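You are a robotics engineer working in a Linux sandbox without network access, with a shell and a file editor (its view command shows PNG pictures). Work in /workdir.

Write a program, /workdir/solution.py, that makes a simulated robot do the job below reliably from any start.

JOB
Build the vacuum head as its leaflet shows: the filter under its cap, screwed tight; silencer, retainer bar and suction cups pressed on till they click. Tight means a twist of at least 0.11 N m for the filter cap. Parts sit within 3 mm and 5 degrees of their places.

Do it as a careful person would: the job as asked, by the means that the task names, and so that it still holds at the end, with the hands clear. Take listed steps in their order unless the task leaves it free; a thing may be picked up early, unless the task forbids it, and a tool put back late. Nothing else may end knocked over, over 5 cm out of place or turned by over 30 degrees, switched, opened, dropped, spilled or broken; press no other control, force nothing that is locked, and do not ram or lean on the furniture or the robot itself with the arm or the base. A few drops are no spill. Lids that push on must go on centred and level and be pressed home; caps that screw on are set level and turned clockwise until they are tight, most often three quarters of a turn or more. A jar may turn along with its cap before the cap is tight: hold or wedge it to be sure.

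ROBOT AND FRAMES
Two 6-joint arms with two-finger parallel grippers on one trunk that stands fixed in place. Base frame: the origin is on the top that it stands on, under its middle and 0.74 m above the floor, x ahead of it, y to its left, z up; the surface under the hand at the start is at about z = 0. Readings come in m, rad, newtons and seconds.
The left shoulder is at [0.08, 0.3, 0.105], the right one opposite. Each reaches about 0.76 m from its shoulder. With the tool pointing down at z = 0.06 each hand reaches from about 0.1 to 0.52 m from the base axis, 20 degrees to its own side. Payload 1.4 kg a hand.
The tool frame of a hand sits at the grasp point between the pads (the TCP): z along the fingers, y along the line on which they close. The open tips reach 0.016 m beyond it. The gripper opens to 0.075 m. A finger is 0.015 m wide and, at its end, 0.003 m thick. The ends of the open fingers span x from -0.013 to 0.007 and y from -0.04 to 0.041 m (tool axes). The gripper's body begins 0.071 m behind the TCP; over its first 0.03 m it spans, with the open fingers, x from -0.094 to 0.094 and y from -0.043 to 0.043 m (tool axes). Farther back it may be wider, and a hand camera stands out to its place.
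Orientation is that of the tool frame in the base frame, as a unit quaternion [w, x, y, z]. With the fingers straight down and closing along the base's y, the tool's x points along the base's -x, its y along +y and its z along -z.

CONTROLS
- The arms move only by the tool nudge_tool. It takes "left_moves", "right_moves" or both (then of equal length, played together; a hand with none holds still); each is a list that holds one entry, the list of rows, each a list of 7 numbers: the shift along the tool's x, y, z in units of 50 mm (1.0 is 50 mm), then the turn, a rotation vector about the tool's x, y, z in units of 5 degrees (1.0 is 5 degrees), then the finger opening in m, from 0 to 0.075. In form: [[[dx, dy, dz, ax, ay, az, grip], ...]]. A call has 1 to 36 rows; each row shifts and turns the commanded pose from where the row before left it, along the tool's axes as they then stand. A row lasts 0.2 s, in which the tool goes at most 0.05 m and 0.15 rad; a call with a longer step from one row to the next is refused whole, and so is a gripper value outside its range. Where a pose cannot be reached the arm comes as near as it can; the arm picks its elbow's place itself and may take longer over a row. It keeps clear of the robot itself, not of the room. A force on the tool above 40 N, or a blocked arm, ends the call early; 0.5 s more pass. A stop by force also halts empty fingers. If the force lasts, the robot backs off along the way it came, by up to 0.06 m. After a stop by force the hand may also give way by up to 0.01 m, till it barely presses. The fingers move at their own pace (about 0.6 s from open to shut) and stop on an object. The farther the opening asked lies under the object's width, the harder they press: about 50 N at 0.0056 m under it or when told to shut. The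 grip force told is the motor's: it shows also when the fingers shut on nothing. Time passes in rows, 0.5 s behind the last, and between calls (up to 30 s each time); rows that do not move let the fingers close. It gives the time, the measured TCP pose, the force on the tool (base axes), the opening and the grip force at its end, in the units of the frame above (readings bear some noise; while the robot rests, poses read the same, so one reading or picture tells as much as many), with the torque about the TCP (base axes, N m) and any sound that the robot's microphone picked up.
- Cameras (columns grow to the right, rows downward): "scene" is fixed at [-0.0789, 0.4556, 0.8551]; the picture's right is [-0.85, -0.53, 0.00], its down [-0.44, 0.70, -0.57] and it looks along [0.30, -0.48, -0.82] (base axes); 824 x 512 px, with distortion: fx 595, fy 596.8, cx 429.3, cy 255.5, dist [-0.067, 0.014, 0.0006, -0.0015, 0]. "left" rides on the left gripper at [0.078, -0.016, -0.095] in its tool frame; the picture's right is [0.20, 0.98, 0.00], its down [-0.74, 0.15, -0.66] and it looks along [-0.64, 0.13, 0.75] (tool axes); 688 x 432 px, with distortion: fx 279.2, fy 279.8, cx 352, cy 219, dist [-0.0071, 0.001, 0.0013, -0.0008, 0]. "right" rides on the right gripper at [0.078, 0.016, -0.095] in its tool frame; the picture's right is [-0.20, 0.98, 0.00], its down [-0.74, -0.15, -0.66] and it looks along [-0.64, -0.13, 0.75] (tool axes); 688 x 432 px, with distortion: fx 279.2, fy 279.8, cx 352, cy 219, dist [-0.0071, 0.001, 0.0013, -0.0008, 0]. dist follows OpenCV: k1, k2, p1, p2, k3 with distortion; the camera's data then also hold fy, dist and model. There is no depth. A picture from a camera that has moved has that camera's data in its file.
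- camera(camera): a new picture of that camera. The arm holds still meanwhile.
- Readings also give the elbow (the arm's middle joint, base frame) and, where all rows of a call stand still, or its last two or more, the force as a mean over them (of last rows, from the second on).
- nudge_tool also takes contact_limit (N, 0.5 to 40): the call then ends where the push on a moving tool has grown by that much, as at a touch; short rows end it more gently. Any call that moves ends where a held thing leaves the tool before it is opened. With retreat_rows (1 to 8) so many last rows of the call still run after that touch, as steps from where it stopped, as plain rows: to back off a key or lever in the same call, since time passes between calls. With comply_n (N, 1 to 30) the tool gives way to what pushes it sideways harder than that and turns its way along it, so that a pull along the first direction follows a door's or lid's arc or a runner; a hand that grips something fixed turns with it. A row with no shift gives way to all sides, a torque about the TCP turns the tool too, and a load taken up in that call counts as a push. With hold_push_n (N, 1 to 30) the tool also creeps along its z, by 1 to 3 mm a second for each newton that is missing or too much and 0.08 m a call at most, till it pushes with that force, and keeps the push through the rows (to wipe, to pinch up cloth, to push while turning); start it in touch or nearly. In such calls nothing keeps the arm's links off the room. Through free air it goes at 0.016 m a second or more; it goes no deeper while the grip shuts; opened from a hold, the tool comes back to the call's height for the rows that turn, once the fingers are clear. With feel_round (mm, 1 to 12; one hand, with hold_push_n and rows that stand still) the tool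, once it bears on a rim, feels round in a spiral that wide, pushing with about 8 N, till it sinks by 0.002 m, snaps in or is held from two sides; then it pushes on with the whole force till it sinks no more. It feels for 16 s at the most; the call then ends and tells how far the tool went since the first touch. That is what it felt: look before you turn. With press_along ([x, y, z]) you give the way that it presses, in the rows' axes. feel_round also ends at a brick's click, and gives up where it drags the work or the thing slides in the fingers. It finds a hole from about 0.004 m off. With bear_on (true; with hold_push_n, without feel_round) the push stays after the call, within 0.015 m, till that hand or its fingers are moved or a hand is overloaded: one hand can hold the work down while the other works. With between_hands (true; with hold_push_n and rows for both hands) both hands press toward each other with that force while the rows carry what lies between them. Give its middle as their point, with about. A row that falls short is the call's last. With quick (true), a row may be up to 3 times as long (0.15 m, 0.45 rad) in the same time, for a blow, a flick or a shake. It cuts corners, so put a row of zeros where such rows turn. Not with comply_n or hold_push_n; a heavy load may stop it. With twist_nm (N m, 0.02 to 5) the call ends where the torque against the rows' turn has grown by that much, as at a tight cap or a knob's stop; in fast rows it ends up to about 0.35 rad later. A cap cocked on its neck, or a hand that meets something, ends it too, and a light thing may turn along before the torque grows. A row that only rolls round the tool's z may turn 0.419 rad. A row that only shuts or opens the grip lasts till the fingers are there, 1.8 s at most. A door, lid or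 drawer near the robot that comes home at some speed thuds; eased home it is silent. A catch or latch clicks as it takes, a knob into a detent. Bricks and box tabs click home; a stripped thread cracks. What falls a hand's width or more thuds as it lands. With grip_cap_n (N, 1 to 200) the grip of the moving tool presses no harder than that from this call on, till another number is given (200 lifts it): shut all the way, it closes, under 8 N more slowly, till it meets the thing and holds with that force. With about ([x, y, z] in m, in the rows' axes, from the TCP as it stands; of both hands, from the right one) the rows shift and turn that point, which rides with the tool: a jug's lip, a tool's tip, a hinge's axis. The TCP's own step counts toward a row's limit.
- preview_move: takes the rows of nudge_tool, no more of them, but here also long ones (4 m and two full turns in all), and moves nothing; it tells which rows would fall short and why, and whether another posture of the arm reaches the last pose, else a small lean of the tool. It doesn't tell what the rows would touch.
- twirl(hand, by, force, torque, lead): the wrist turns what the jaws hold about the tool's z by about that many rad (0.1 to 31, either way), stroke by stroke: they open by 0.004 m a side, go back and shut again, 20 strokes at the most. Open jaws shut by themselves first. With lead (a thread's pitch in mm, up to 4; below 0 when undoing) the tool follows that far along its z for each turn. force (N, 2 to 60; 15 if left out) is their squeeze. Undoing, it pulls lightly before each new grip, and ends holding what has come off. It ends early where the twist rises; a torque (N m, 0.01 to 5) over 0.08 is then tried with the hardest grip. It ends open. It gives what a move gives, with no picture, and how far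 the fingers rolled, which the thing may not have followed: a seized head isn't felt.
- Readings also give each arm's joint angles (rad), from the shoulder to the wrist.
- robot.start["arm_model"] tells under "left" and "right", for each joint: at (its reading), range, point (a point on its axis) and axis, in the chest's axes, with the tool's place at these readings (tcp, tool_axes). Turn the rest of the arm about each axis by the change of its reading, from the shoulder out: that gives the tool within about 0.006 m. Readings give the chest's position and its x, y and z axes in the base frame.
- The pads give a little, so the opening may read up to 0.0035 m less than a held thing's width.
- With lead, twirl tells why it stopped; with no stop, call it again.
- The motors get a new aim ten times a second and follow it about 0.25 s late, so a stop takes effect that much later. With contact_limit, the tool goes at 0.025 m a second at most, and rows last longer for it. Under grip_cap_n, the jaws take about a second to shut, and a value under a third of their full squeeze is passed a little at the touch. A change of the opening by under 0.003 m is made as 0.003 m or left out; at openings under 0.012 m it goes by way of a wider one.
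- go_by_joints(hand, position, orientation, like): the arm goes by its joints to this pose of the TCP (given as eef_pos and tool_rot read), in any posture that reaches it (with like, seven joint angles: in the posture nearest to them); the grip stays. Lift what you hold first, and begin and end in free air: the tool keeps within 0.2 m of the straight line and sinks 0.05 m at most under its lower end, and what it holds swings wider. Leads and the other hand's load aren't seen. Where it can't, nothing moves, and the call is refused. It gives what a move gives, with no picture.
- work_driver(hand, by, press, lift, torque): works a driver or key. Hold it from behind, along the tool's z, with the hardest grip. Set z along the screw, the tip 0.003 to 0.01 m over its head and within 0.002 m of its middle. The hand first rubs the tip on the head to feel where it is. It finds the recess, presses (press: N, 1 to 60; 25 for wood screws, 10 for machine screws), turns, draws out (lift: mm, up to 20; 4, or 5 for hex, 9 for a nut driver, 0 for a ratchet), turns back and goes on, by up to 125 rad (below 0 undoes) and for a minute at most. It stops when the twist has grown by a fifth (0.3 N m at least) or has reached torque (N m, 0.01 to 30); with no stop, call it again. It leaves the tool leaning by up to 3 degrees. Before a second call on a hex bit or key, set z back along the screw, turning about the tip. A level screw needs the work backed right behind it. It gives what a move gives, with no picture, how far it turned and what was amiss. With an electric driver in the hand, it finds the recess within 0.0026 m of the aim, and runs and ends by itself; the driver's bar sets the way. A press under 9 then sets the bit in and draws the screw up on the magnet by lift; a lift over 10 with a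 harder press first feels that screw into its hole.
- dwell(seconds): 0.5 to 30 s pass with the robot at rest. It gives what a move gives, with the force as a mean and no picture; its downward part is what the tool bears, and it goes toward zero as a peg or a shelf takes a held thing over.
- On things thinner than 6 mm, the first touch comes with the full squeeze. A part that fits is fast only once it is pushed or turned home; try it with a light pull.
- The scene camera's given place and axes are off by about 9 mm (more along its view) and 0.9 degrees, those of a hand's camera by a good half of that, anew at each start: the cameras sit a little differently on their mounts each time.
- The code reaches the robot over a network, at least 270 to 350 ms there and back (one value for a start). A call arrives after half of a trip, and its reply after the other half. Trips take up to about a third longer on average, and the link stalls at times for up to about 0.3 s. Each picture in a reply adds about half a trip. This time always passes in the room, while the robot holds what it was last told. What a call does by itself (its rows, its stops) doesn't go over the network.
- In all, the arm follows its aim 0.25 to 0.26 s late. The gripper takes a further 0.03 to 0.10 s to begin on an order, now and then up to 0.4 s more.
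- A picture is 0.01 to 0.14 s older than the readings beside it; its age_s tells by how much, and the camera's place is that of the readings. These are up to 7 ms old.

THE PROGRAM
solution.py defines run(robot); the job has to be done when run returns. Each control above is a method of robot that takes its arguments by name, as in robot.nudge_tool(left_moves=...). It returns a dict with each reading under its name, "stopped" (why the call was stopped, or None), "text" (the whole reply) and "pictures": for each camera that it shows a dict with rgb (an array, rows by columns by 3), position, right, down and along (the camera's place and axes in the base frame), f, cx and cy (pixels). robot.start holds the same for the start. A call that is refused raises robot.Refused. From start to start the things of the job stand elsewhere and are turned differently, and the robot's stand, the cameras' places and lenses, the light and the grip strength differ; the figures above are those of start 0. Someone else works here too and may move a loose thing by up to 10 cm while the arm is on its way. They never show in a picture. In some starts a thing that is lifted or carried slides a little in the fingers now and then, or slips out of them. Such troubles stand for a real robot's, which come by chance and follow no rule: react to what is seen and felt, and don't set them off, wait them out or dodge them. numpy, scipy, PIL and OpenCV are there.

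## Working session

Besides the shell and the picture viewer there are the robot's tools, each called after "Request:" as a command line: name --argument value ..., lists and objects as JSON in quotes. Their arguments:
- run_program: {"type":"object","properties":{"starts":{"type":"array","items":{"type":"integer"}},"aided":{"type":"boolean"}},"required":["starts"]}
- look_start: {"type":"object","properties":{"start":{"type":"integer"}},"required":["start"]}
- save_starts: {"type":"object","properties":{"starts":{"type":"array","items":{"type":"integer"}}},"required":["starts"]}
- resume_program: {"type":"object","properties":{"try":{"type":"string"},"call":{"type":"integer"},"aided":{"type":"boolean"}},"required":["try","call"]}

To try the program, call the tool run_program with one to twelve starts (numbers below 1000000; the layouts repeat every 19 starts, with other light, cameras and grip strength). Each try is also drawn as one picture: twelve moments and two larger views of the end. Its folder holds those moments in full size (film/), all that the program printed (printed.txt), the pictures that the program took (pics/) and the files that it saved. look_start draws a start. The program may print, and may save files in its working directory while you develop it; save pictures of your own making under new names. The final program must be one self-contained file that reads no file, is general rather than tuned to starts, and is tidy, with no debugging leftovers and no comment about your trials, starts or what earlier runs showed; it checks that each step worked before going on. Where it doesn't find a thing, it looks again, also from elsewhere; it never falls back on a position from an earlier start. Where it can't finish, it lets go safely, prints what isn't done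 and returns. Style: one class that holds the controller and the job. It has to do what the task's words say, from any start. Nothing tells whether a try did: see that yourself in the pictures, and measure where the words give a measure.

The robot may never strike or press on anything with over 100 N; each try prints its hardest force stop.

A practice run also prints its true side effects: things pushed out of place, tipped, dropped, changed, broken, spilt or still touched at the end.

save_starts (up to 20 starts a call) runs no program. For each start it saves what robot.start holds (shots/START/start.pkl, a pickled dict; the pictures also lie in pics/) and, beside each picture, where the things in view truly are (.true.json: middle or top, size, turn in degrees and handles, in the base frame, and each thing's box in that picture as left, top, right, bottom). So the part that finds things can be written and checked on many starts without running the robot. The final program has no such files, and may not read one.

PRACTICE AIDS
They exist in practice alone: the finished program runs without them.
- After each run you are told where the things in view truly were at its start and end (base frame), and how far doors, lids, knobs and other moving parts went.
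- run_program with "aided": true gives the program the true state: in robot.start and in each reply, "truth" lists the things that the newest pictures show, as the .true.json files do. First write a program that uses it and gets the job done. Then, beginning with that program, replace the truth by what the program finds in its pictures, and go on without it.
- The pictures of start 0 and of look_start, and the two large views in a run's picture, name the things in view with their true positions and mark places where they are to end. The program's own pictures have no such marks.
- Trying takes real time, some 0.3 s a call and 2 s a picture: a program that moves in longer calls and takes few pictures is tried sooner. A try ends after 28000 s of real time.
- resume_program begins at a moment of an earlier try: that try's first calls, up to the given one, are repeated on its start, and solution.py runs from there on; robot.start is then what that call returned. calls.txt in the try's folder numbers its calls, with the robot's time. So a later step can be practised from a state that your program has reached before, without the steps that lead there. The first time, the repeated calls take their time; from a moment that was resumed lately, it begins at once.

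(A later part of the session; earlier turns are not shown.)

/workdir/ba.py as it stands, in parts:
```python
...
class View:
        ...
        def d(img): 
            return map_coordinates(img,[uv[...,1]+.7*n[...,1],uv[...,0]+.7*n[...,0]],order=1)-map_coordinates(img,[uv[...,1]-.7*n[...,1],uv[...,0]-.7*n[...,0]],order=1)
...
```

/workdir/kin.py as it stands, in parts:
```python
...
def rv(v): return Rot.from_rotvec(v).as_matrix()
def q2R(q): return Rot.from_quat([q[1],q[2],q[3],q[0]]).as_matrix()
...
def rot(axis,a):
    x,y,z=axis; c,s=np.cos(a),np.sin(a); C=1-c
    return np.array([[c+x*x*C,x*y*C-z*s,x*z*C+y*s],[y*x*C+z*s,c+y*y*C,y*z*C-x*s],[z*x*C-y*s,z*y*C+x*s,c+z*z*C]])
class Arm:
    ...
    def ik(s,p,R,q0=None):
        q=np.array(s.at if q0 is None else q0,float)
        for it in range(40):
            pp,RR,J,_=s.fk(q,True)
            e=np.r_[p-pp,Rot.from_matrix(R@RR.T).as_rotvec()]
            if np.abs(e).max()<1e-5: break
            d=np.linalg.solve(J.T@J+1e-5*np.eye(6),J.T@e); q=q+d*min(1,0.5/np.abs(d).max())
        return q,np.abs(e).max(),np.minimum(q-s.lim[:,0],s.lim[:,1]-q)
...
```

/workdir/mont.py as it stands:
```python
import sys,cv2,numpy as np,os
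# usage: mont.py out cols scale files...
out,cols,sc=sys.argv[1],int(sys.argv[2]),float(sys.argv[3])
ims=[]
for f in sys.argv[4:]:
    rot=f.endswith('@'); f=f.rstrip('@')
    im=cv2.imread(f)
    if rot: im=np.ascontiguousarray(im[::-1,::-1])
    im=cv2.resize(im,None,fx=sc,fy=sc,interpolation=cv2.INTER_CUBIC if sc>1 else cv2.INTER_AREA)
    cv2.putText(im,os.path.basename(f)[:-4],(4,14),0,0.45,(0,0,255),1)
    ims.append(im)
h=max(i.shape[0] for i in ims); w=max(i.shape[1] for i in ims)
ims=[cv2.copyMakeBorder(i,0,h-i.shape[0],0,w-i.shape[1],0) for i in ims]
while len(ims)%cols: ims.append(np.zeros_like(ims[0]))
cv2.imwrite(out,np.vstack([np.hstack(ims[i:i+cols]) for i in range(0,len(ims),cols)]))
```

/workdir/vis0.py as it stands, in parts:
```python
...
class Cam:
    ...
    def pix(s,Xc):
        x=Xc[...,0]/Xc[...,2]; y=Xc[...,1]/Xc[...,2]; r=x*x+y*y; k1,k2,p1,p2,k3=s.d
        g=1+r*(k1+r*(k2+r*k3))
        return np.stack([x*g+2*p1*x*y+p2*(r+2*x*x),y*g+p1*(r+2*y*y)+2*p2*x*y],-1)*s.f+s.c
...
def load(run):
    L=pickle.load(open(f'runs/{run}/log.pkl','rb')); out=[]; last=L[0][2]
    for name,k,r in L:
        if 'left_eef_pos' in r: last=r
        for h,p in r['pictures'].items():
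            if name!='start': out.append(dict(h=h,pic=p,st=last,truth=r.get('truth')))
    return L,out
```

```bash
cd /workdir; sed -n '6,7p;15,80p' runs/005_start0/out.txt | sed 's/  */ /g; s/ w 0.07.*dt//; s/ None//' | cut -c1-140; P=runs/005_start0/pics; python3 - <<'EOF'
from vis0 import *
L,V=load('005_start0'); print(len(V))
ims=[(255*(v['pic']['rgb'][::-1,::-1,::-1]/255.)**.6).astype(np.uint8) for v in [V[4],V[12]]+V[14:18]]
cv2.imwrite('tmp/a.png',np.vstack([np.hstack(ims[i:i+2]) for i in (0,2,4)]))
EOF
```

```text
cmd [0. 0. 0. 0. 0. 0.] got [ 0. 0.1 -0. ] [0. 0. 0.] F [0.5, -0.2, 0.0] [0.03, -0.01, 0.01] w 0.0 38.4 dt 2.2
cmd [0. 0. 0. 0. 0. 0.] got [0.1 0.3 0.3] [-0. -0. -0.1] F [-0.3, -0.4, 0.2] [0.03, 0.01, 0.0] 2.4
cmd [0. 0. 0. 0. 0. 0.] got [-0.3 0.5 -0. ] [-0. 0. -0.1] F [-0.5, 0.5, -0.3] [0.01, -0.01, 0.0] 1.1
cmd [0. 0. 0. 0. 0. 0.] got [-0.1 -0. 0. ] [0. 0. 0.] F [-0.5, -1.1, 0.5] [0.02, 0.03, -0.01] 1.0
cmd [0. 0. 0. 0. 0. 0.] got [0. 0. 0.] [0. 0. 0.] F [0.1, -0.3, 0.0] [-0.01, 0.01, 0.01] 1.1
cmd [1. 0. 0. 0. 0. 0.] got [ 0.8 0.3 -0.2] [0. 0. 0.] F [0.6, -0.4, 0.1] [-0.02, -0.05, 0.0] 1.0
cmd [1. 0. 0. 0. 0. 0.] got [ 1.9 -0. 0.9] [-0. 0.1 0. ] F [0.8, 0.5, 0.4] [0.0, -0.03, -0.01] 1.1
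cmd [1. 0. 0. 0. 0. 0.] got [-0.1 -0.2 -0.4] [0. 0. 0.] F [-0.2, 0.6, -1.0] [0.0, 0.02, 0.01] 1.1
cmd [1. 0. 0. 0. 0. 0.] got [ 1.2 0.1 -0.4] [0. 0. 0.] F [1.4, 0.5, -0.1] [0.01, 0.0, 0.0] 1.0
cmd [-1. 0. 0. 0. 0. 0.] got [-0.2 -0. 0.1] [0. 0. 0.] F [0.2, -0.2, -0.4] [0.02, 0.0, 0.02] 1.1
cmd [-1. 0. 0. 0. 0. 0.] got [-1.4 -0.1 0.1] [ 0. -0.1 0.1] F [-0.8, -0.1, 0.4] [0.0, 0.02, 0.04] 1.0
cmd [-1. 0. 0. 0. 0. 0.] got [-0.6 0.2 0.2] [0. 0. 0.] F [-0.5, 0.2, 0.4] [0.0, -0.03, 0.01] 1.1
cmd [-1. 0. 0. 0. 0. 0.] got [-0.8 0.1 -0. ] [0. 0. 0.] F [0.1, -0.9, -0.1] [-0.02, -0.02, 0.03] 1.1
cmd [-1. 0. 0. 0. 0. 0.] got [-1.8 -0.3 -0.5] [ 0. -0.1 -0. ] F [-0.2, -0.2, -1.4] [0.01, 0.02, 0.01] 1.0
cmd [3. 0. 0. 0. 0. 0.] got [2.6 0.5 0.4] [-0. 0.1 -0.1] F [1.7, 0.0, -0.5] [0.01, 0.0, 0.0] 1.1
cmd [3. 0. 0. 0. 0. 0.] got [ 3.2 -0.7 0.4] [-0. 0.1 0. ] F [0.7, 0.2, 0.2] [-0.02, 0.05, 0.02] 1.0
cmd [-3. 0. 0. 0. 0. 0.] got [-2.9 0.8 -0.5] [ 0. -0.2 -0. ] F [-1.1, -0.7, 0.1] [0.02, -0.01, -0.01] 1.1
cmd [-3. 0. 0. 0. 0. 0.] got [-3.1 -0.8 -0.1] [ 0. -0. 0.2] F [-0.6, 0.5, -0.6] [0.0, -0.02, -0.03] 1.1
cmd [10. 0. 0. 0. 0. 0.] got [10.2 -0.3 0.5] [-0. 0.2 -0.2] F [0.2, -0.2, 0.0] [-0.02, 0.0, 0.03] 1.1
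cmd [-10. 0. 0. 0. 0. 0.] got [-9.6 0.8 -0.4] [ 0. -0.2 0.1] F [-0.6, -0.5, -1.9] [0.01, -0.01, 0.04] 1.0
cmd [0. 1. 0. 0. 0. 0.] got [-0.5 0.4 -0.4] [ 0. -0.1 -0. ] F [-1.2, -0.7, -0.9] [-0.02, 0.01, -0.02] 1.1
cmd [0. 1. 0. 0. 0. 0.] got [-0.5 1.2 0.4] [-0.1 0.1 -0.1] F [-0.1, -0.9, -0.4] [-0.04, -0.03, 0.01] 1.0
cmd [0. 1. 0. 0. 0. 0.] got [-0. 0.7 0. ] [0. 0. 0.] F [0.1, -0.1, -0.2] [-0.01, 0.02, -0.02] 1.1
cmd [0. 1. 0. 0. 0. 0.] got [ 0.3 1.8 -0.1] [ 0. -0.1 -0. ] F [-0.1, -0.8, -0.6] [0.03, 0.0, -0.01] 1.0
cmd [ 0. -1. 0. 0. 0. 0.] got [-0.5 -0.5 0. ] [0. 0. 0.] F [0.5, 0.5, 0.0] [-0.03, 0.01, 0.02] 1.1
cmd [ 0. -1. 0. 0. 0. 0.] got [-0.1 -0.8 0. ] [0. 0.1 0.1] F [0.1, 0.1, -0.2] [0.04, 0.03, 0.02] 1.1
cmd [ 0. -1. 0. 0. 0. 0.] got [ 0.5 -1.6 0.1] [ 0. -0. 0.1] F [0.0, 0.0, 0.8] [0.01, 0.04, -0.02] 1.0
cmd [ 0. -1. 0. 0. 0. 0.] got [-0.1 -0.7 0.1] [0. 0. 0.] F [0.6, 0.3, 0.0] [-0.01, 0.05, 0.0] 1.1
cmd [ 0. -1. 0. 0. 0. 0.] got [ 0.1 -1.1 -0. ] [ 0.1 0. -0. ] F [1.2, 0.4, 0.2] [0.0, -0.03, 0.0] 1.0
cmd [0. 3. 0. 0. 0. 0.] got [0.3 2.3 0. ] [-0. 0. -0.1] F [-0.5, -0.2, -0.5] [0.01, 0.08, 0.01] 1.1
cmd [0. 3. 0. 0. 0. 0.] got [-0.2 3.2 0.1] [-0.1 -0. -0.1] F [0.4, -0.8, 0.1] [0.02, 0.0, -0.01] 1.0
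cmd [ 0. -3. 0. 0. 0. 0.] got [-0.1 -2.2 0. ] [0. 0. 0.1] F [0.1, 0.3, -0.5] [0.04, -0.04, 0.02] 1.1
cmd [ 0. -3. 0. 0. 0. 0.] got [-0.5 -3.9 0.1] [0.1 0. 0.1] F [0.0, -0.5, -0.3] [-0.02, 0.02, 0.0] 1.0
cmd [ 0. 10. 0. 0. 0. 0.] got [ 1.1 9.5 -0.1] [-0.1 -0. -0.2] F [-0.3, -0.7, 0.1] [0.0, -0.02, 0.0] 1.1
cmd [ 0. -10. 0. 0. 0. 0.] got [-0.6 -9.4 0.2] [0.1 0.1 0.2] F [-0.3, 0.5, 0.1] [-0.02, -0.01, -0.01] 1.0
cmd [0. 0. 1. 0. 0. 0.] got [ 0.6 -0.3 0.1] [ 0.1 0. -0. ] F [0.5, 0.3, -0.8] [0.0, 0.0, -0.05] 1.1
cmd [0. 0. 1. 0. 0. 0.] got [ 0.4 -0.3 0.9] [0. 0.1 0.1] F [0.5, 0.0, -0.4] [-0.02, 0.01, 0.01] 1.0
cmd [0. 0. 1. 0. 0. 0.] got [-0.5 0.1 0.5] [ 0. -0.1 -0. ] F [0.1, 0.5, 0.7] [0.03, 0.0, -0.02] 1.1
cmd [0. 0. 1. 0. 0. 0.] got [ 0.3 -0. 1.2] [0. 0. 0.] F [-0.2, 1.1, 0.7] [-0.03, 0.02, 0.0] 1.1
cmd [ 0. 0. -1. 0. 0. 0.] got [-0.2 -0.1 -0.4] [0. 0. 0.] F [0.4, 0.1, -0.8] [-0.03, 0.01, 0.01] 1.1
cmd [ 0. 0. -1. 0. 0. 0.] got [-0.4 -0.1 -0.1] [0. 0. 0.] F [-0.5, 0.9, -1.1] [-0.01, -0.03, -0.02] 1.0
cmd [ 0. 0. -1. 0. 0. 0.] got [-0.4 0.3 -1.7] [-0. -0.1 -0.1] F [-1.2, -0.9, -0.3] [-0.04, -0.04, 0.03] 1.1
cmd [ 0. 0. -1. 0. 0. 0.] got [ 0.8 -0.1 -0.7] [0. 0. 0.] F [0.3, -0.8, 0.2] [-0.01, -0.03, -0.01] 1.1
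cmd [ 0. 0. -1. 0. 0. 0.] got [-0.8 0. -1.5] [ 0. -0.1 -0. ] F [-0.5, 1.2, -1.1] [0.01, 0.01, 0.03] 1.0
cmd [0. 0. 3. 0. 0. 0.] got [ 0.9 -0.3 2.4] [-0. 0.1 0. ] F [-0.1, 0.2, 0.0] [0.02, 0.04, -0.01] 1.1
cmd [0. 0. 3. 0. 0. 0.] got [-0. 0.4 2.9] [0. 0. 0.] F [-0.1, 0.4, 0.3] [-0.01, 0.02, 0.01] 1.0
cmd [ 0. 0. -3. 0. 0. 0.] got [-0.5 0. -1.7] [0. 0. 0.] F [-0.7, -0.2, -0.2] [0.03, 0.0, 0.01] 1.1
cmd [ 0. 0. -3. 0. 0. 0.] got [ 0.2 0.2 -2.7] [ 0. -0.1 -0. ] F [0.4, 1.6, 0.4] [0.01, -0.04, -0.01] 1.1
cmd [ 0. 0. 10. 0. 0. 0.] got [ 0.1 -0.4 8.3] [-0. 0.1 0. ] F [0.5, 1.3, -0.2] [-0.06, 0.01, 0.03] 1.0
cmd [ 0. 0. -10. 0. 0. 0.] got [ 0.2 0.3 -8.8] [-0. 0. -0.1] F [0.1, -0.1, -0.8] [0.0, -0.03, 0.0] 1.2
cmd [ 0. 0. 75. 0. 0. 0.] got [-0.8 0.3 74.2] [ 0.2 -0.1 0.2] F [-0.7, 0.7, -0.7] [-0.04, 0.03, -0.04] 1.5
cmd [ 0. 0. -75. 0. 0. 0.] got [ 0.6 -0.6 -73.6] [-0.2 0.1 -0.2] F [-0.8, -0.4, -0.6] [0.0, -0.02, 0.02] 1.4
cmd [ 0. 0. 75. 0. 0. 0.] got [-0.3 0.2 73.3] [ 0.2 -0.1 0.2] F [-0.2, -0.4, 1.1] [-0.02, -0.03, -0.03] 1.5
cmd [ 0. 0. -75. 0. 0. 0.] got [ 0.5 0.4 -74.1] [-0.2 0.2 -0.3] F [0.5, -0.7, -0.2] [-0.01, -0.04, 0.0] 1.4
cmd [ 0. 0. 75. 0. 0. 0.] got [-0.1 -0.1 73. ] [ 0.1 -0.2 0.3] F [-0.5, 1.3, 0.5] [-0.02, 0.0, -0.02] 1.5
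cmd [ 0. 0. -75. 0. 0. 0.] got [ -0.6 -0.9 -72.2] [-0. 0.1 -0.2] F [0.6, -0.6, -0.5] [0.02, -0.04, 0.0] 1.4
18
```

View /workdir/tmp/a.png

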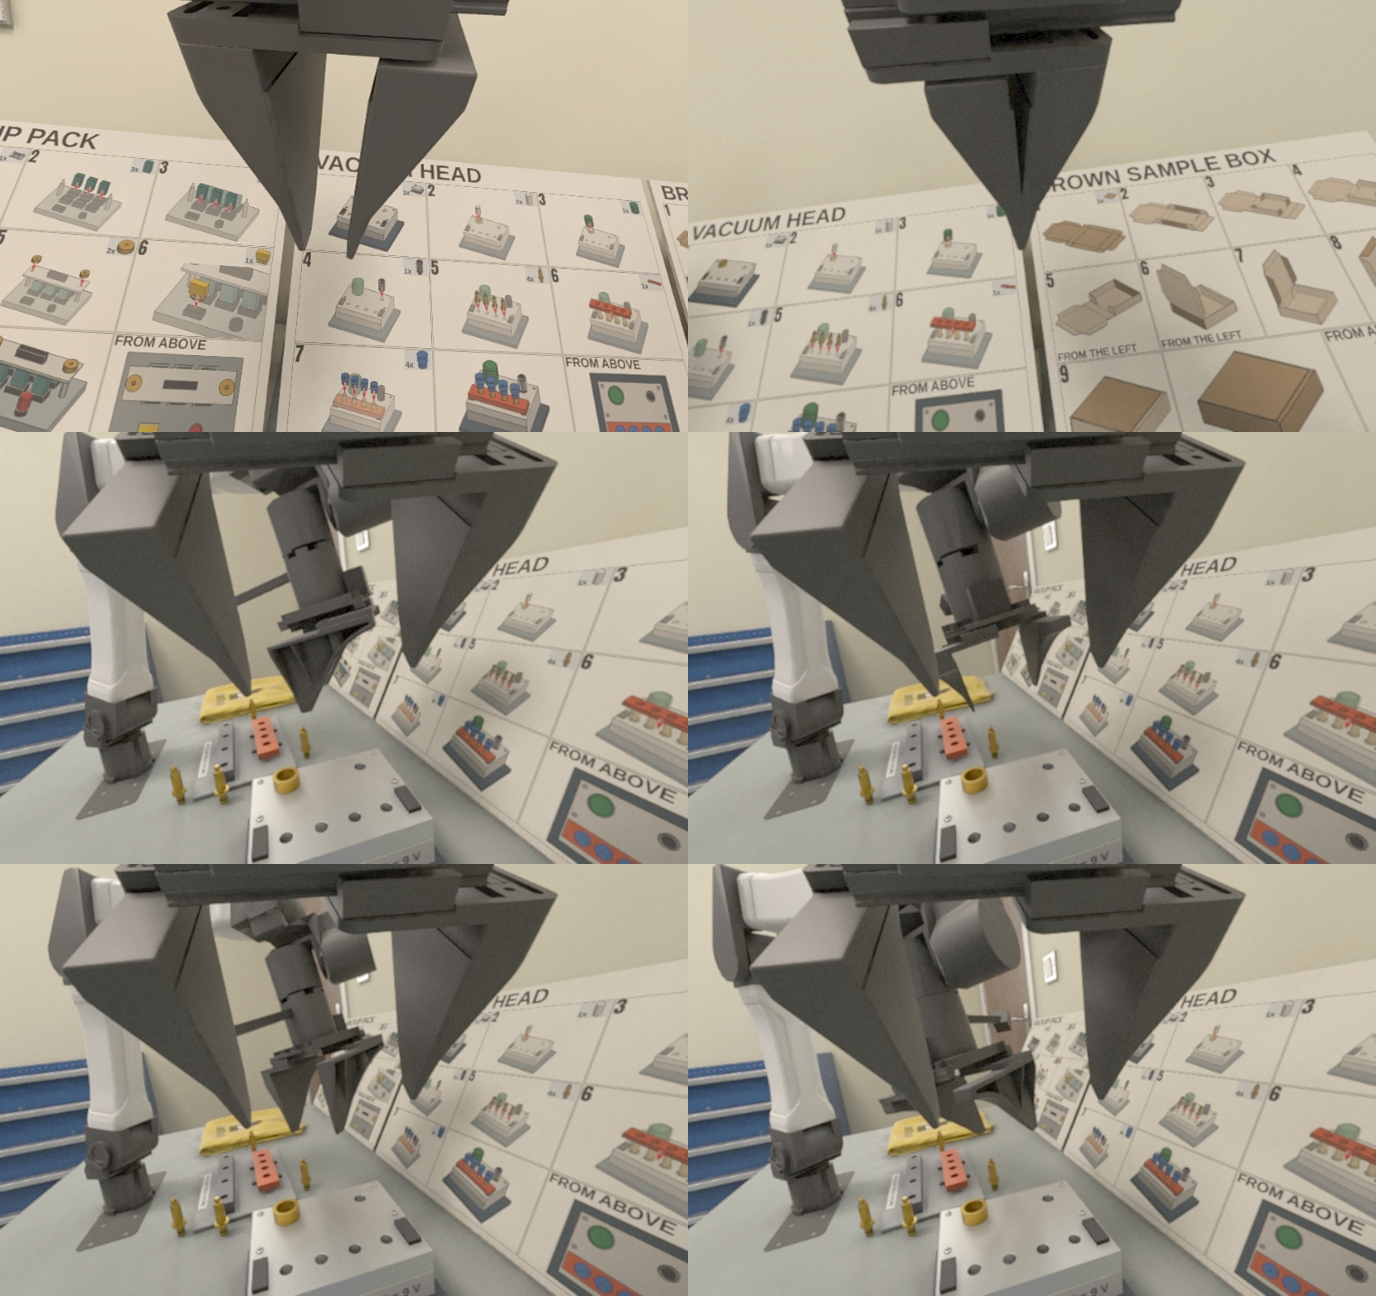

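```bash
cd /workdir; cat > t3.py <<'EOF'
from vis0 import *
from scipy.ndimage import map_coordinates
L,V=load('005_start0')
def mount(h):
    sg=1 if h=='left' else -1
    R=np.array([[0.2015*sg,0.9795,0],[-.7385,.152*sg,-.657],[-.6434,.1325*sg,.754]]).T; u,_,v=np.linalg.svd(R)
    return u@v,np.array([.078,-.016*sg,-.095])
# rectify: rows = angle th of epipolar plane (about y), cols = tan of lateral angle
ths=np.radians(np.arange(28,75,1.0)); us=np.arange(-1.3,1.3,.001)
out={}
for h,idx in (('left',range(0,7)),('right',range(7,14))):
    Rm,pm=mount(h); E=[]
    for i in idx:
        c=Cam(V[i]['pic']); w=V[i]['st'][h+'_gripper_width']
        D=np.stack([-np.sin(ths)[:,None]+0*us,us[None]+0*ths[:,None],np.cos(ths)[:,None]+0*us],-1)
        uv=c.pix(D@Rm); g=map_coordinates(c.rgb.astype(float).mean(2),[uv[...,1],uv[...,0]],order=1,mode='nearest')
        E.append((w,g))
    out[h]=E
ims=[np.vstack([cv2.resize(g,(800,47*3)) for w,g in out[h][:6]]) for h in out]
v=V[0]['pic']['rgb'][::-1,::-1,::-1][180:300,200:460]; v2=V[7]['pic']['rgb'][::-1,::-1,::-1][180:300,200:460]
z=np.hstack([cv2.resize(255*(x/255.)**.6,(800,369),interpolation=cv2.INTER_CUBIC) for x in (v,v2)])
cv2.imwrite('tmp/a.png',np.clip(np.vstack([np.dstack([np.hstack(ims)]*3),z]),0,255).astype(np.uint8))
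pickle.dump((ths,us,out),open('tmp/epi.pkl','wb'))
EOF
python3 t3.py
```

```text
(no output)
```

View /workdir/tmp/a.png

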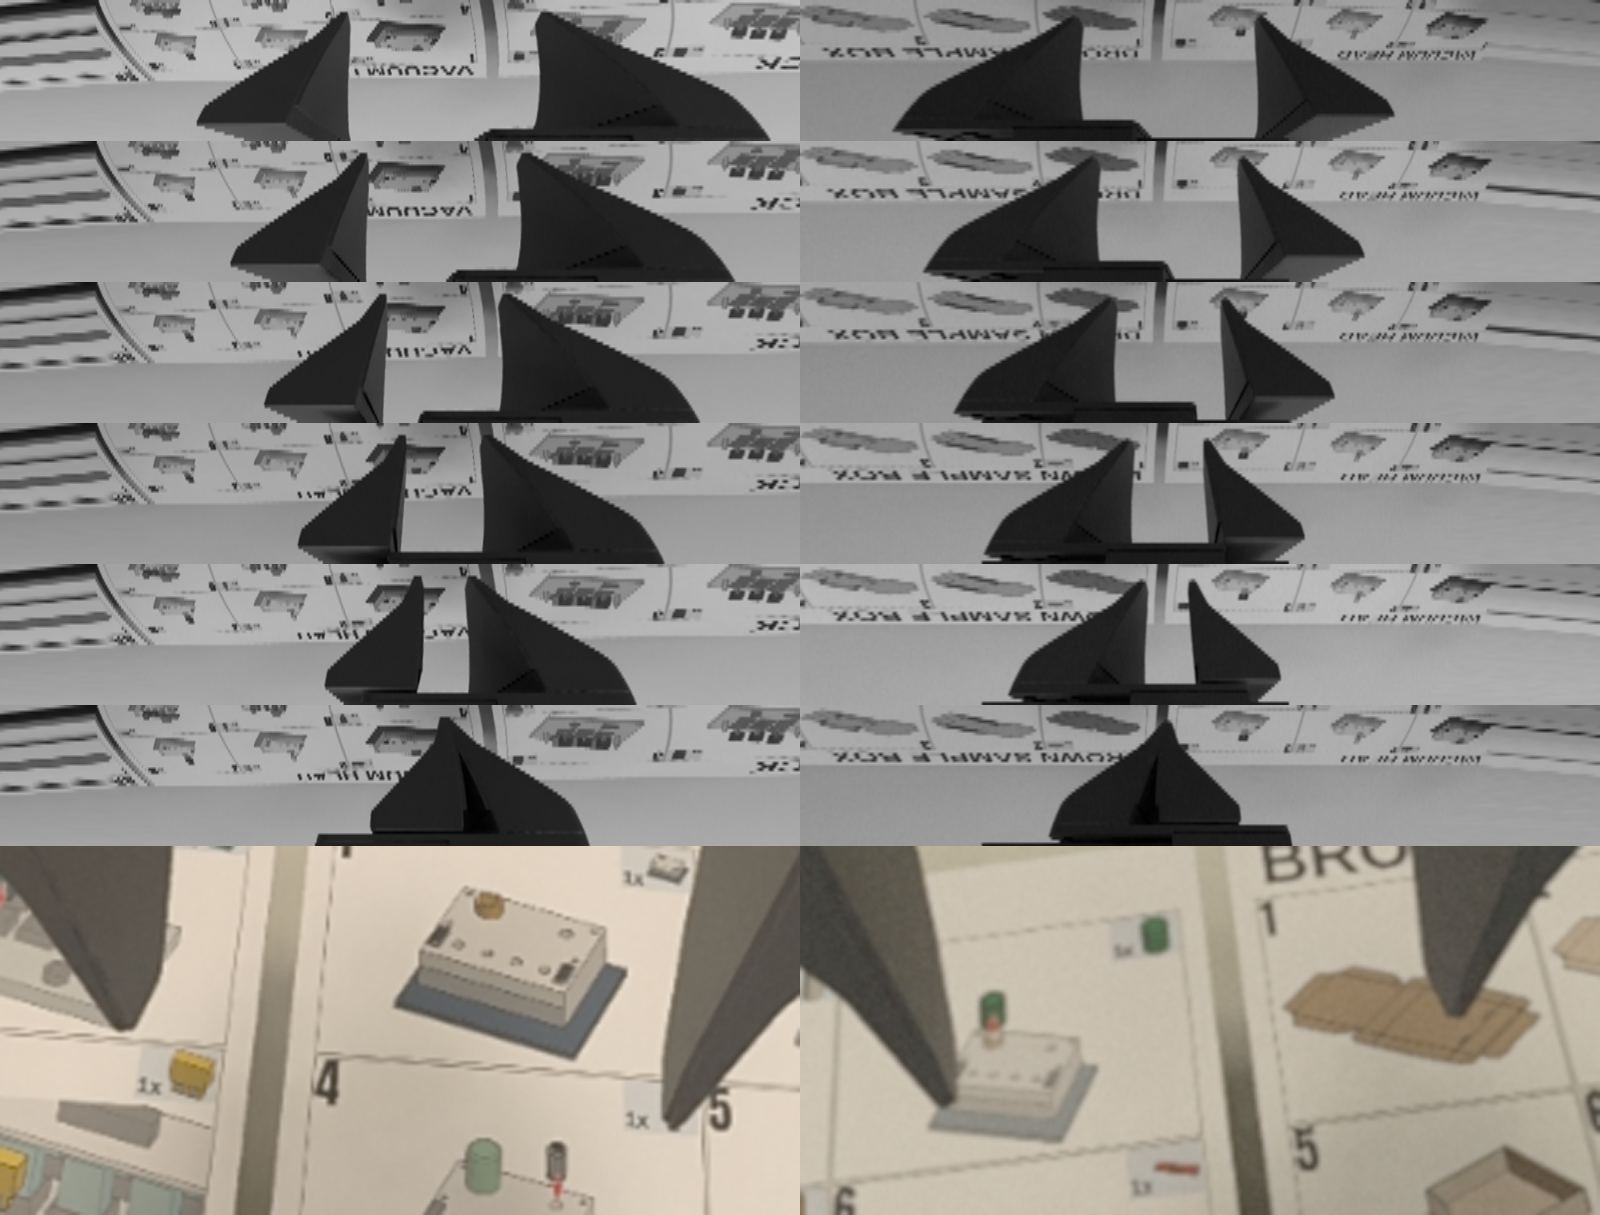

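```bash
cd /workdir; sed -i 's/np.arange(28,75,1.0)/np.arange(29,72,.5)/' t3.py; python3 t3.py; cat > t4.py <<'EOF'
from vis0 import *
from scipy.ndimage import gaussian_filter1d, label
ths,us,out=pickle.load(open('tmp/epi.pkl','rb'))
res={}
for h in out:
    sg=1 if h=='left' else -1; pm=np.array([.078,-.016*sg,-.095]); E=[]
    for w,g in out[h][:5]:
        m=(g<62).astype(np.uint8); m[-6:]=0; m=cv2.morphologyEx(m,cv2.MORPH_OPEN,np.ones((2,9),np.uint8)); lab,n=label(m[:76])
        sz=np.bincount(lab.ravel())[1:]; ids=sorted(np.argsort(-sz)[:2]+1,key=lambda i:np.nonzero(lab==i)[1].mean())
        e=np.full((len(ths),4),np.nan); d=gaussian_filter1d(g,2,axis=1,order=1)
        for r in range(76):
            for f,i in enumerate(ids):
                c=np.nonzero(lab[r]==i)[0]
                if len(c):
                    a=c[0]-10+np.argmin(d[r,c[0]-10:c[0]+6]); b=c[-1]-6+np.argmax(d[r,c[-1]-6:c[-1]+10]); e[r,2*f:2*f+2]=us[a],us[b]
        E.append((w,e))
    W=np.array([w for w,e in E]); A=np.array([e for w,e in E]); P=np.full((len(ths),4,4),np.nan)
    for r in range(76):
        for k in range(4):
            s=-1 if k<2 else 1; n=3 if k in (1,2) else 5
            if np.isnan(A[:n,r,k]).any(): continue
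            sl,ic=np.polyfit(s*W[:n]/2,A[:n,r,k],1); rho=1/sl
            P[r,k]=[(pm[0]-rho*np.sin(ths[r]))*1e3,(pm[1]+ic*rho)*1e3,(pm[2]+rho*np.cos(ths[r]))*1e3,np.std(A[:n,r,k]-sl*s*W[:n]/2-ic)*279]
    res[h]=P
    print(h)
    for r in list(range(2,16,2))+list(range(16,76,5)): print('%4.1f'%np.degrees(ths[r]),' | '.join('%6.1f %5.1f %5.1f %.1f'%tuple(P[r,k]) for k in range(4)))
pickle.dump(res,open('tmp/fing.pkl','wb'))
EOF
python3 t4.py
```

```text
left
30.0    nan   nan   nan nan |    nan   nan   nan nan |    nan   nan   nan nan |    nan   nan   nan nan
31.0    nan   nan   nan nan |    nan   nan   nan nan |    nan   nan   nan nan |    nan   nan   nan nan
32.0    nan   nan   nan nan |    nan   nan   nan nan |    nan   nan   nan nan |    nan   nan   nan nan
33.0   15.0  -2.5   2.0 0.2 |   11.6   1.1   7.3 0.2 |   11.6   1.5   7.3 0.2 |   15.7   4.9   0.9 0.0
34.0   14.1  -3.2  -0.3 0.3 |    8.7   1.1   7.8 0.0 |    9.2   1.3   6.9 0.1 |   15.9   5.4  -2.9 0.1
35.0  -26.2 -16.2  53.8 5.9 |    3.2   0.4  11.8 0.4 |    6.9   1.1   6.6 0.0 |   15.5   6.4  -5.7 0.2
36.0  -26.1 -17.1  48.3 6.0 |    0.3   7.7  11.9 22.8 |    3.9   1.7   7.0 0.0 |   15.2   7.3  -8.6 0.5
37.0  -26.0 -18.0  43.0 6.2 |   -3.2  10.7  12.7 32.6 |    3.4   1.0   4.0 0.0 |   16.1   7.1 -12.9 0.1
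39.5  -26.6 -20.2  31.9 6.5 |  -15.2  -0.4  18.1 4.8 |   -0.9   1.4   0.7 0.0 |   21.2   7.1 -26.1 9.8
42.0   14.5  -8.2 -24.5 0.1 |  -26.4  -3.3  21.0 1.6 |   -5.6   2.1  -2.1 0.0 |   17.0   9.9 -27.2 0.6
44.5   14.7 -10.6 -30.6 0.1 |  -38.7  -4.8  23.7 1.9 |   -6.8   0.8  -8.7 0.0 |   16.0  13.0 -31.9 0.1
47.0   14.4 -12.9 -35.7 0.1 |  -52.4  -6.8  26.6 2.3 |  -11.0   0.5 -12.0 3.0 |   15.8  15.4 -37.0 0.2
49.5   14.4 -14.9 -40.7 0.2 |  -64.3  -8.3  26.5 2.6 |  -15.5   2.1 -15.1 0.1 |   15.9  17.4 -42.0 0.1
52.0   14.4 -16.8 -45.3 0.5 |  -79.2 -10.3  27.8 2.9 |  -18.9   2.3 -19.3 0.1 |   15.8  19.4 -46.4 0.2
54.5   14.5 -18.5 -49.7 0.1 |  -91.1 -11.7  25.6 3.1 |  -22.1   2.3 -23.6 0.1 |   16.0  21.0 -50.8 0.2
57.0   14.6 -20.2 -53.8 0.2 |  -71.5  -7.6   2.1 2.3 |  -26.0   2.7 -27.5 0.3 |   16.1  22.7 -54.8 0.2
59.5   14.4 -21.8 -57.5 0.1 |  -43.9  -2.2 -23.2 0.8 |  -29.7   3.0 -31.5 0.2 |   15.5  24.4 -58.2 0.1
62.0   14.5 -23.3 -61.2 0.2 |  -50.5  -2.7 -26.7 0.9 |  -33.3   3.2 -35.8 0.2 |   15.0  25.3 -61.5 0.2
64.5   14.5 -23.8 -64.7 0.2 |  -40.8  -0.7 -38.4 0.0 |  -37.7   3.8 -39.8 0.0 |   15.1  25.2 -65.0 0.3
right
30.0    nan   nan   nan nan |    nan   nan   nan nan |    nan   nan   nan nan |    nan   nan   nan nan
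31.0    nan   nan   nan nan |    nan   nan   nan nan |    nan   nan   nan nan |    nan   nan   nan nan
32.0    nan   nan   nan nan |    nan   nan   nan nan |    nan   nan   nan nan |    nan   nan   nan nan
33.0    nan   nan   nan nan |    nan   nan   nan nan |    nan   nan   nan nan |    nan   nan   nan nan
34.0    7.9  -1.1   8.9 0.2 |    5.1   2.5  13.1 0.1 |    3.8   2.6  15.1 0.0 |    7.9   5.7   8.9 0.1
35.0    7.3  -2.2   5.9 0.1 |    1.9   2.3  13.7 0.2 |   -2.4   3.1  19.9 0.3 |    7.8   6.3   5.2 0.2
36.0    7.2  -2.8   2.5 0.1 |   -0.7   2.4  13.4 0.1 |   -0.7   2.3  13.4 0.1 |    8.1   7.0   1.2 0.2
37.0    6.7  -3.7  -0.4 0.3 |   -3.3   2.3  12.9 0.2 |   -3.3   2.3  12.9 0.2 |    7.5   7.6  -1.4 0.2
39.5    7.2  -4.8  -9.1 0.1 |   -7.2   2.4   8.3 0.1 |   -7.2   2.3   8.3 0.0 |    7.6   9.2  -9.6 0.7
42.0    7.2  -6.7 -16.3 0.4 |  -11.6   2.1   4.5 0.1 |  -11.6   2.5   4.5 0.1 |    7.5  11.0 -16.7 0.1
44.5    5.5 -10.7 -21.2 0.9 |  -16.7   1.7   1.3 0.8 |  -15.0   2.4  -0.3 0.0 |    7.5  13.7 -23.2 0.1
47.0    6.8 -12.4 -28.6 0.4 |  -19.9   1.7  -3.7 0.0 |  -18.2   2.4  -5.3 0.1 |    7.4  16.2 -29.1 0.1
49.5    7.0 -14.5 -34.4 0.1 |  -22.9   1.9  -8.8 0.2 |  -22.9   2.9  -8.8 0.0 |    7.6  18.6 -34.9 0.1
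52.0    7.2 -16.5 -39.7 0.2 |  -27.5   1.3 -12.5 0.1 |  -26.6   3.1 -13.3 0.2 |    7.8  20.6 -40.2 0.1
54.5    7.4 -18.3 -44.7 0.1 |  -31.0   1.1 -17.2 0.1 |  -32.0   3.6 -16.5 0.0 |    7.8  22.6 -44.9 0.1
57.0    7.1 -20.5 -48.9 0.1 |  -34.3   1.1 -22.1 0.1 |  -34.3   3.5 -22.1 0.1 |    7.7  24.5 -49.3 0.1
59.5    6.6 -21.8 -53.0 0.2 |  -39.5   0.5 -25.8 0.1 |  -39.5   4.0 -25.8 0.1 |    7.6  26.3 -53.6 0.0
62.0    6.2 -22.3 -56.8 0.2 |  -43.5   0.2 -30.4 0.2 |  -42.4   4.1 -31.0 0.1 |    7.7  27.3 -57.6 0.2
64.5    6.0 -22.4 -60.7 0.1 |  -48.5  -0.3 -34.6 0.2 |  -46.2   4.4 -35.7 0.2 |    7.7  27.3 -61.5 0.1
```

```bash
cd /workdir
cat > t5.py <<'EOF'
from vis0 import *
from scipy.optimize import least_squares
from scipy.ndimage import map_coordinates
import glob
# --- closed-form kinematics
S=[]
for run in ('004_start0','004_start8','005_start0'):
    for name,k,r in pickle.load(open(f'runs/{run}/log.pkl','rb')):
        if 'left_eef_pos' in r:
            for h,sg in (('left',1),('right',-1)): S.append((sg,np.array(r[h+'_joint angles'])[[0,1,3,4,5,6]],np.array(r[h+'_eef_pos']),q2R(r[h+'_tool_rot'])))
def fk(g,sg,q):
    q1=-sg*q[0]; q5=sg*(q[4]-np.pi/2); q6=-sg*q[5]; s=q[1]+q[2]+q[3]; e=q[1]+q[2]-g[4]
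    R1=rot([0,0,1],q1); R=R1@rot([0,1,0],s)@rot([1,0,0],q5)@rot([0,0,1],q6)
    W=np.array([.06,.3*sg,g[1]])+R1@np.array([g[0]+g[2]*np.sin(q[1])+g[3]*np.sin(e)+g[5]*np.sin(s),0,g[2]*np.cos(q[1])+g[3]*np.cos(e)+g[5]*np.cos(s)])
    return W+R@g[6:9],R
f=least_squares(lambda g:np.concatenate([fk(g,s[0],s[1])[0]-s[2] for s in S]),[.02,.105,.264,.2522,.24,.074,.044,0,.1666]); print(f.x,f.fun.std(),max(np.degrees(Rot.from_matrix(fk(f.x,s[0],s[1])[1].T@s[3]).magnitude()) for s in S))
# --- nominal mounts
M={'left':[],'right':[]}; pics=[]
for s in range(19):
    st=pickle.load(open(f'shots/{s}/start.pkl','rb'))
    for h in M:
        c=Cam(st['pictures'][h]); R=q2R(st[h+'_tool_rot']); M[h].append(np.r_[R.T@(c.p-st[h+'_eef_pos'])*1000,Rot.from_matrix(R.T@c.R).as_rotvec(),c.f,c.c,c.d[:2]]); pics.append((s,h,c,st[h+'_gripper_width'],R.T@c.R,R.T@(c.p-st[h+'_eef_pos'])))
for h in M: print(h,np.mean(M[h],0),'\n  sd',np.std(M[h],0))
EOF
python3 t5.py; python3 -c "
import json,glob
for s in range(19):
    T={}
    for f in glob.glob(f'shots/{s}/pics/*.true.json'):
        for t in json.load(open(f))['things']: T[t['name']]=t
    print(s,[(k[:4],t['centre'][:2],t.get('yaw')) for k,t in T.items() if 'leaflet' in k or 'shirt' in k][:4])
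" | cut -c1-170 | head -8
```

```text
[ 0.0224  0.0991  0.2711  0.2472  0.2721  0.4117  0.0436 -0.     -0.1642] 0.0024987860417010834 59.02691706855542
left [ 78.118  -16.2501 -94.3817  -0.5995  -0.4879   1.3045 279.2    279.8    352.     219.      -0.0071   0.001 ] 
  sd [0.9012 0.7439 0.3078 0.0013 0.001  0.0007 0.     0.     0.     0.     0.     0.    ]
right [ 77.9235  16.2229 -94.7001  -0.514   -0.6327   1.6896 279.2    279.8    352.     219.      -0.0071   0.001 ] 
  sd [0.5974 0.6415 0.1449 0.001  0.001  0.0006 0.     0.     0.     0.     0.     0.    ]
0 [('box ', [0.571, -0.412], -90.0), ('back', [0.571, 0.452], -90.0)]
1 [('teal', [0.365, -0.431], None), ('box ', [0.621, -0.362], -90.0)]
2 [('teal', [0.365, -0.481], None)]
3 [('teal', [0.315, -0.381], None), ('box ', [0.571, -0.312], -90.0)]
4 [('teal', [0.365, -0.481], None)]
5 [('teal', [0.365, -0.381], None), ('box ', [0.621, -0.312], -90.0)]
6 [('teal', [0.365, -0.481], None), ('box ', [0.621, -0.412], -90.0)]
7 [('yell', [0.315, 0.419], None), ('back', [0.621, 0.352], -90.0)]
```

```bash
cd /workdir; sed -i 's/q5=sg\*(q\[4\]/q5=-sg*(q[4]/' t5.py; python3 t5.py | head -1; python3 - <<'EOF'
from vis0 import *
for run in ('005_start0','004_start8'):
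    L=pickle.load(open(f'runs/{run}/log.pkl','rb')); n=0
    for i,(name,k,r) in enumerate(L):
        if name=='camera' and n<11:
            n+=1
            h=k['camera']; c=Cam(r['pictures'][h]); a=L[i-1][2]
            R=q2R(a[h+'_tool_rot']); print(run,L[i-1][0],h,(R.T@(c.p-a[h+'_eef_pos'])*1000).round(1),Rot.from_matrix(R.T@c.R).as_rotvec().round(3),r['pictures'][h]['age_s'])
EOF
```

```text
[ 0.02    0.105   0.2638  0.2523  0.2412  0.0741  0.044  -0.      0.1662] 0.0002017808429717559 0.2261744149594219
005_start0 nudge_tool left [ 77.8 -17.1 -94.5] [-0.6   -0.488  1.303] 0.046
005_start0 nudge_tool left [ 78.2 -16.8 -94.4] [-0.599 -0.487  1.305] 0.034
005_start0 nudge_tool left [ 77.8 -17.1 -94.4] [-0.6   -0.487  1.303] 0.031
005_start0 nudge_tool left [ 77.8 -17.2 -94.4] [-0.6   -0.487  1.302] 0.038
005_start0 nudge_tool left [ 77.8 -17.2 -94.4] [-0.6   -0.486  1.302] 0.025
005_start0 nudge_tool left [ 77.8 -17.3 -94.4] [-0.6   -0.486  1.302] 0.026
005_start0 nudge_tool left [ 77.7 -17.1 -94.7] [-0.6   -0.487  1.303] 0.047
005_start0 nudge_tool right [ 78.5  15.8 -95.3] [-0.515 -0.63   1.69 ] 0.034
005_start0 nudge_tool right [ 78.8  15.6 -95.1] [-0.516 -0.631  1.69 ] 0.018
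005_start0 nudge_tool right [ 78.8  15.6 -95.2] [-0.516 -0.63   1.69 ] 0.039
005_start0 nudge_tool right [ 78.9  15.7 -95.1] [-0.516 -0.632  1.69 ] 0.026
004_start8 go_by_joints right [ 79.   17.3 -95. ] [-0.514 -0.63   1.689] 0.038
004_start8 go_by_joints right [ 77.   16.4 -94.8] [-0.516 -0.632  1.69 ] 0.024
004_start8 go_by_joints right [ 77.2  16.7 -94.9] [-0.515 -0.632  1.69 ] 0.043
004_start8 go_by_joints right [ 77.3  16.6 -94.4] [-0.514 -0.631  1.69 ] 0.051
004_start8 go_by_joints right [ 77.7  16.8 -94.5] [-0.516 -0.629  1.69 ] 0.026
004_start8 go_by_joints right [ 78.1  16.9 -94.8] [-0.513 -0.633  1.689] 0.054
004_start8 go_by_joints right [ 77.6  16.2 -95.8] [-0.513 -0.632  1.692] 0.038
004_start8 go_by_joints right [ 77.1  16.8 -95. ] [-0.515 -0.633  1.692] 0.037
004_start8 go_by_joints right [ 77.3  17.1 -94.7] [-0.514 -0.631  1.689] 0.028
004_start8 go_by_joints right [ 77.1  16.7 -94.4] [-0.514 -0.632  1.692] 0.032
004_start8 go_by_joints right [ 77.1  16.9 -94.6] [-0.517 -0.632  1.693] 0.036
```

```bash
cd /workdir; cat > t2.py <<'EOF'
from vis0 import *
from scipy.optimize import least_squares
D=pickle.load(open('tmp/poses.pkl','rb'))
def mount(h):
    return (rv([-0.5995,-0.4879,1.3045]),np.array([.078,-.0163,-.0945])) if h=='left' else (rv([-0.514,-0.6327,1.6896]),np.array([.078,.0163,-.0945]))
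def grav(a,q):
    p,R,J,P=a.fk(q,True); A=J[3:].T
    pts=[((P[1]+P[2])/2,1.2,1),((P[2]+P[3])/2,1.0,2),(P[3],.4,2),(P[4],.4,3),(P[5]+R[:,2]*.02,.7,5)]
    return np.array([sum(m*9.81*np.cross(A[j],c-P[j])[2]*-1 for c,m,k in pts if k>=j) for j in range(6)])
for run in sorted(set(d['run'] for d in D)):
  for h in ('right','left'):
    S=[d for d in D if d['run']==run and d['h']==h and d['q']>.76]
    a=Arm(S[0]['model'][h],np.array([0,0,.105])); Rm,pm=mount(h); print(run,h,len(S))
    for src in ('pic','eef','both'):
      for d in S:
        q0=np.array(d['st'][h+'_joint angles'])[Arm.IDX]
        Rt=d['Rr']@Rm.T; qa=a.ik(d['pr']-Rt@pm,Rt,q0)[0]; qb=a.ik(np.array(d['st'][h+'_eef_pos']),q2R(d['st'][h+'_tool_rot']),q0)[0]
        d['qq']={'pic':qa,'eef':qb,'both':(qa+qb)/2}[src]; d['g']=grav(a,d['qq'])
      def res(x,mode):
        out=[]
        for d in S:
            p,R=a.fk(d['qq']+x[:6]+mode*x[18:24]*d['g']); Rc=R@rv(x[9:12])@Rm; pc=p+R@(pm+x[6:9])
            r=rv(x[15:18]*[mode==0,mode==0,1]); pc=r@pc+x[12:15]*[1,1,mode==0]; Rc=r@Rc
            out+=list((pc+Rc[:,2]*.15-d['pt']-d['Rt'][:,2]*.15)*1000/.4)+list(np.degrees(Rot.from_matrix(Rc@d['Rt'].T).as_rotvec())/.12)
        return np.r_[out,x[:6]/.04,x[6:9]/.005,x[9:12]/.01,x[12:15]/.01,x[15:18]/.02,x[18:]/[1,.003,.003,.02,.02,.02]]
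      for mode in (0,1):
        f=least_squares(res,np.zeros(24),args=(mode,)); r=f.fun[:-24].reshape(-1,6)
        print('  ',src,mode,'rms',(r[:,:3].std(0)*.4).round(2),(r[:,3:].std(0)*.12).round(2),*(('dq',np.degrees(f.x[:6]).round(1),'cam',(f.x[6:9]*1000).round(1),'base',(f.x[12:15]*1000).round(1),np.degrees(f.x[15:18]).round(1),'k',(f.x[19:]*1000).round(1)) if src=='both' else ()))
EOF
python3 t2.py | sed 's/  */ /g'
```

```text
004_start0 right 14
 pic 0 rms [0.29 0.32 0.22] [0.1 0.1 0.1]
 pic 1 rms [0.31 0.41 0.35] [0.11 0.08 0.14]
 eef 0 rms [0.34 0.31 0.3 ] [0.1 0.09 0.12]
 eef 1 rms [0.42 0.35 0.39] [0.11 0.08 0.13]
 both 0 rms [0.27 0.28 0.23] [0.1 0.09 0.1 ] dq [ 0.4 0.2 0.7 -1.3 0.8 1.1] cam [-2.2 -1.5 -2.9] base [-1. -0.8 -5.3] [-0.3 -0.6 0. ] k [0. 0. 0. 0. 0.]
 both 1 rms [0.33 0.35 0.35] [0.11 0.07 0.12] dq [ 0.4 -0. 0.5 -1.7 1.5 0.8] cam [-2. -1.6 -1.4] base [-3.8 2.3 -0. ] [ 0. -0. -0.1] k [-0.2 2.6 3.2 23.5 0. ]
004_start0 left 9
 pic 0 rms [0.28 0.27 0.2 ] [0.09 0.07 0.08]
 pic 1 rms [0.32 0.25 0.52] [0.07 0.06 0.1 ]
 eef 0 rms [0.32 0.61 0.39] [0.08 0.11 0.1 ]
 eef 1 rms [0.41 0.58 0.53] [0.08 0.1 0.11]
 both 0 rms [0.24 0.42 0.26] [0.09 0.08 0.08] dq [-0.6 0.3 0.2 3.4 -0.3 -1.6] cam [-9. -2. 3.5] base [11.9 4.1 -9.1] [ 0.5 -0.3 -0.6] k [0. 0. 0. 0. 0.]
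 both 1 rms [0.31 0.39 0.5 ] [0.07 0.07 0.1 ] dq [-0.5 0.7 2.3 2.3 0.2 -1.7] cam [-8.6 -2.1 5.8] base [ 9.6 2.2 -0. ] [-0. 0. -0.5] k [-0.3 -4.4 11.4 8.1 0. ]
004_start8 right 14
 pic 0 rms [0.51 0.39 0.27] [0.08 0.08 0.1 ]
 pic 1 rms [0.63 0.38 0.51] [0.07 0.07 0.09]
 eef 0 rms [0.54 0.68 0.51] [0.12 0.11 0.16]
 eef 1 rms [0.56 0.68 0.58] [0.1 0.09 0.14]
 both 0 rms [0.51 0.51 0.37] [0.1 0.09 0.13] dq [-0.7 0.1 0.5 1.5 -3.3 2.4] cam [-2.6 2.3 -5.2] base [ 7.3 -10.6 -6.1] [-0.5 -0.4 0.2] k [0. 0. 0. 0. 0.]
 both 1 rms [0.58 0.51 0.52] [0.08 0.08 0.11] dq [-0.7 -0. 0.2 1.3 -2.7 2.2] cam [-2.4 2.3 -2.3] base [ 5.1 -7.6 -0. ] [0. 0. 0.1] k [ 0.2 2.1 6. 34.5 0. ]
004_start8 left 13
 pic 0 rms [0.43 0.57 0.28] [0.08 0.09 0.16]
 pic 1 rms [0.42 0.5 0.33] [0.07 0.09 0.16]
 eef 0 rms [0.37 0.52 0.32] [0.13 0.12 0.15]
 eef 1 rms [0.4 0.42 0.34] [0.12 0.11 0.15]
 both 0 rms [0.39 0.53 0.29] [0.1 0.1 0.15] dq [ 0.1 -0.5 0.3 -2. 0.3 1.3] cam [7.5 1.2 1.2] base [-7.6 -0.8 -0.1] [0.5 0.4 0.5] k [0. 0. 0. 0. 0.]
 both 1 rms [0.4 0.45 0.32] [0.09 0.1 0.15] dq [-0. -0.7 0.4 -1.6 0.5 1.3] cam [7.5 1.2 2.3] base [-6. -3.3 -0. ] [0. 0. 0.4] k [ 0.9 -0.5 8.4 24.9 0. ]
```

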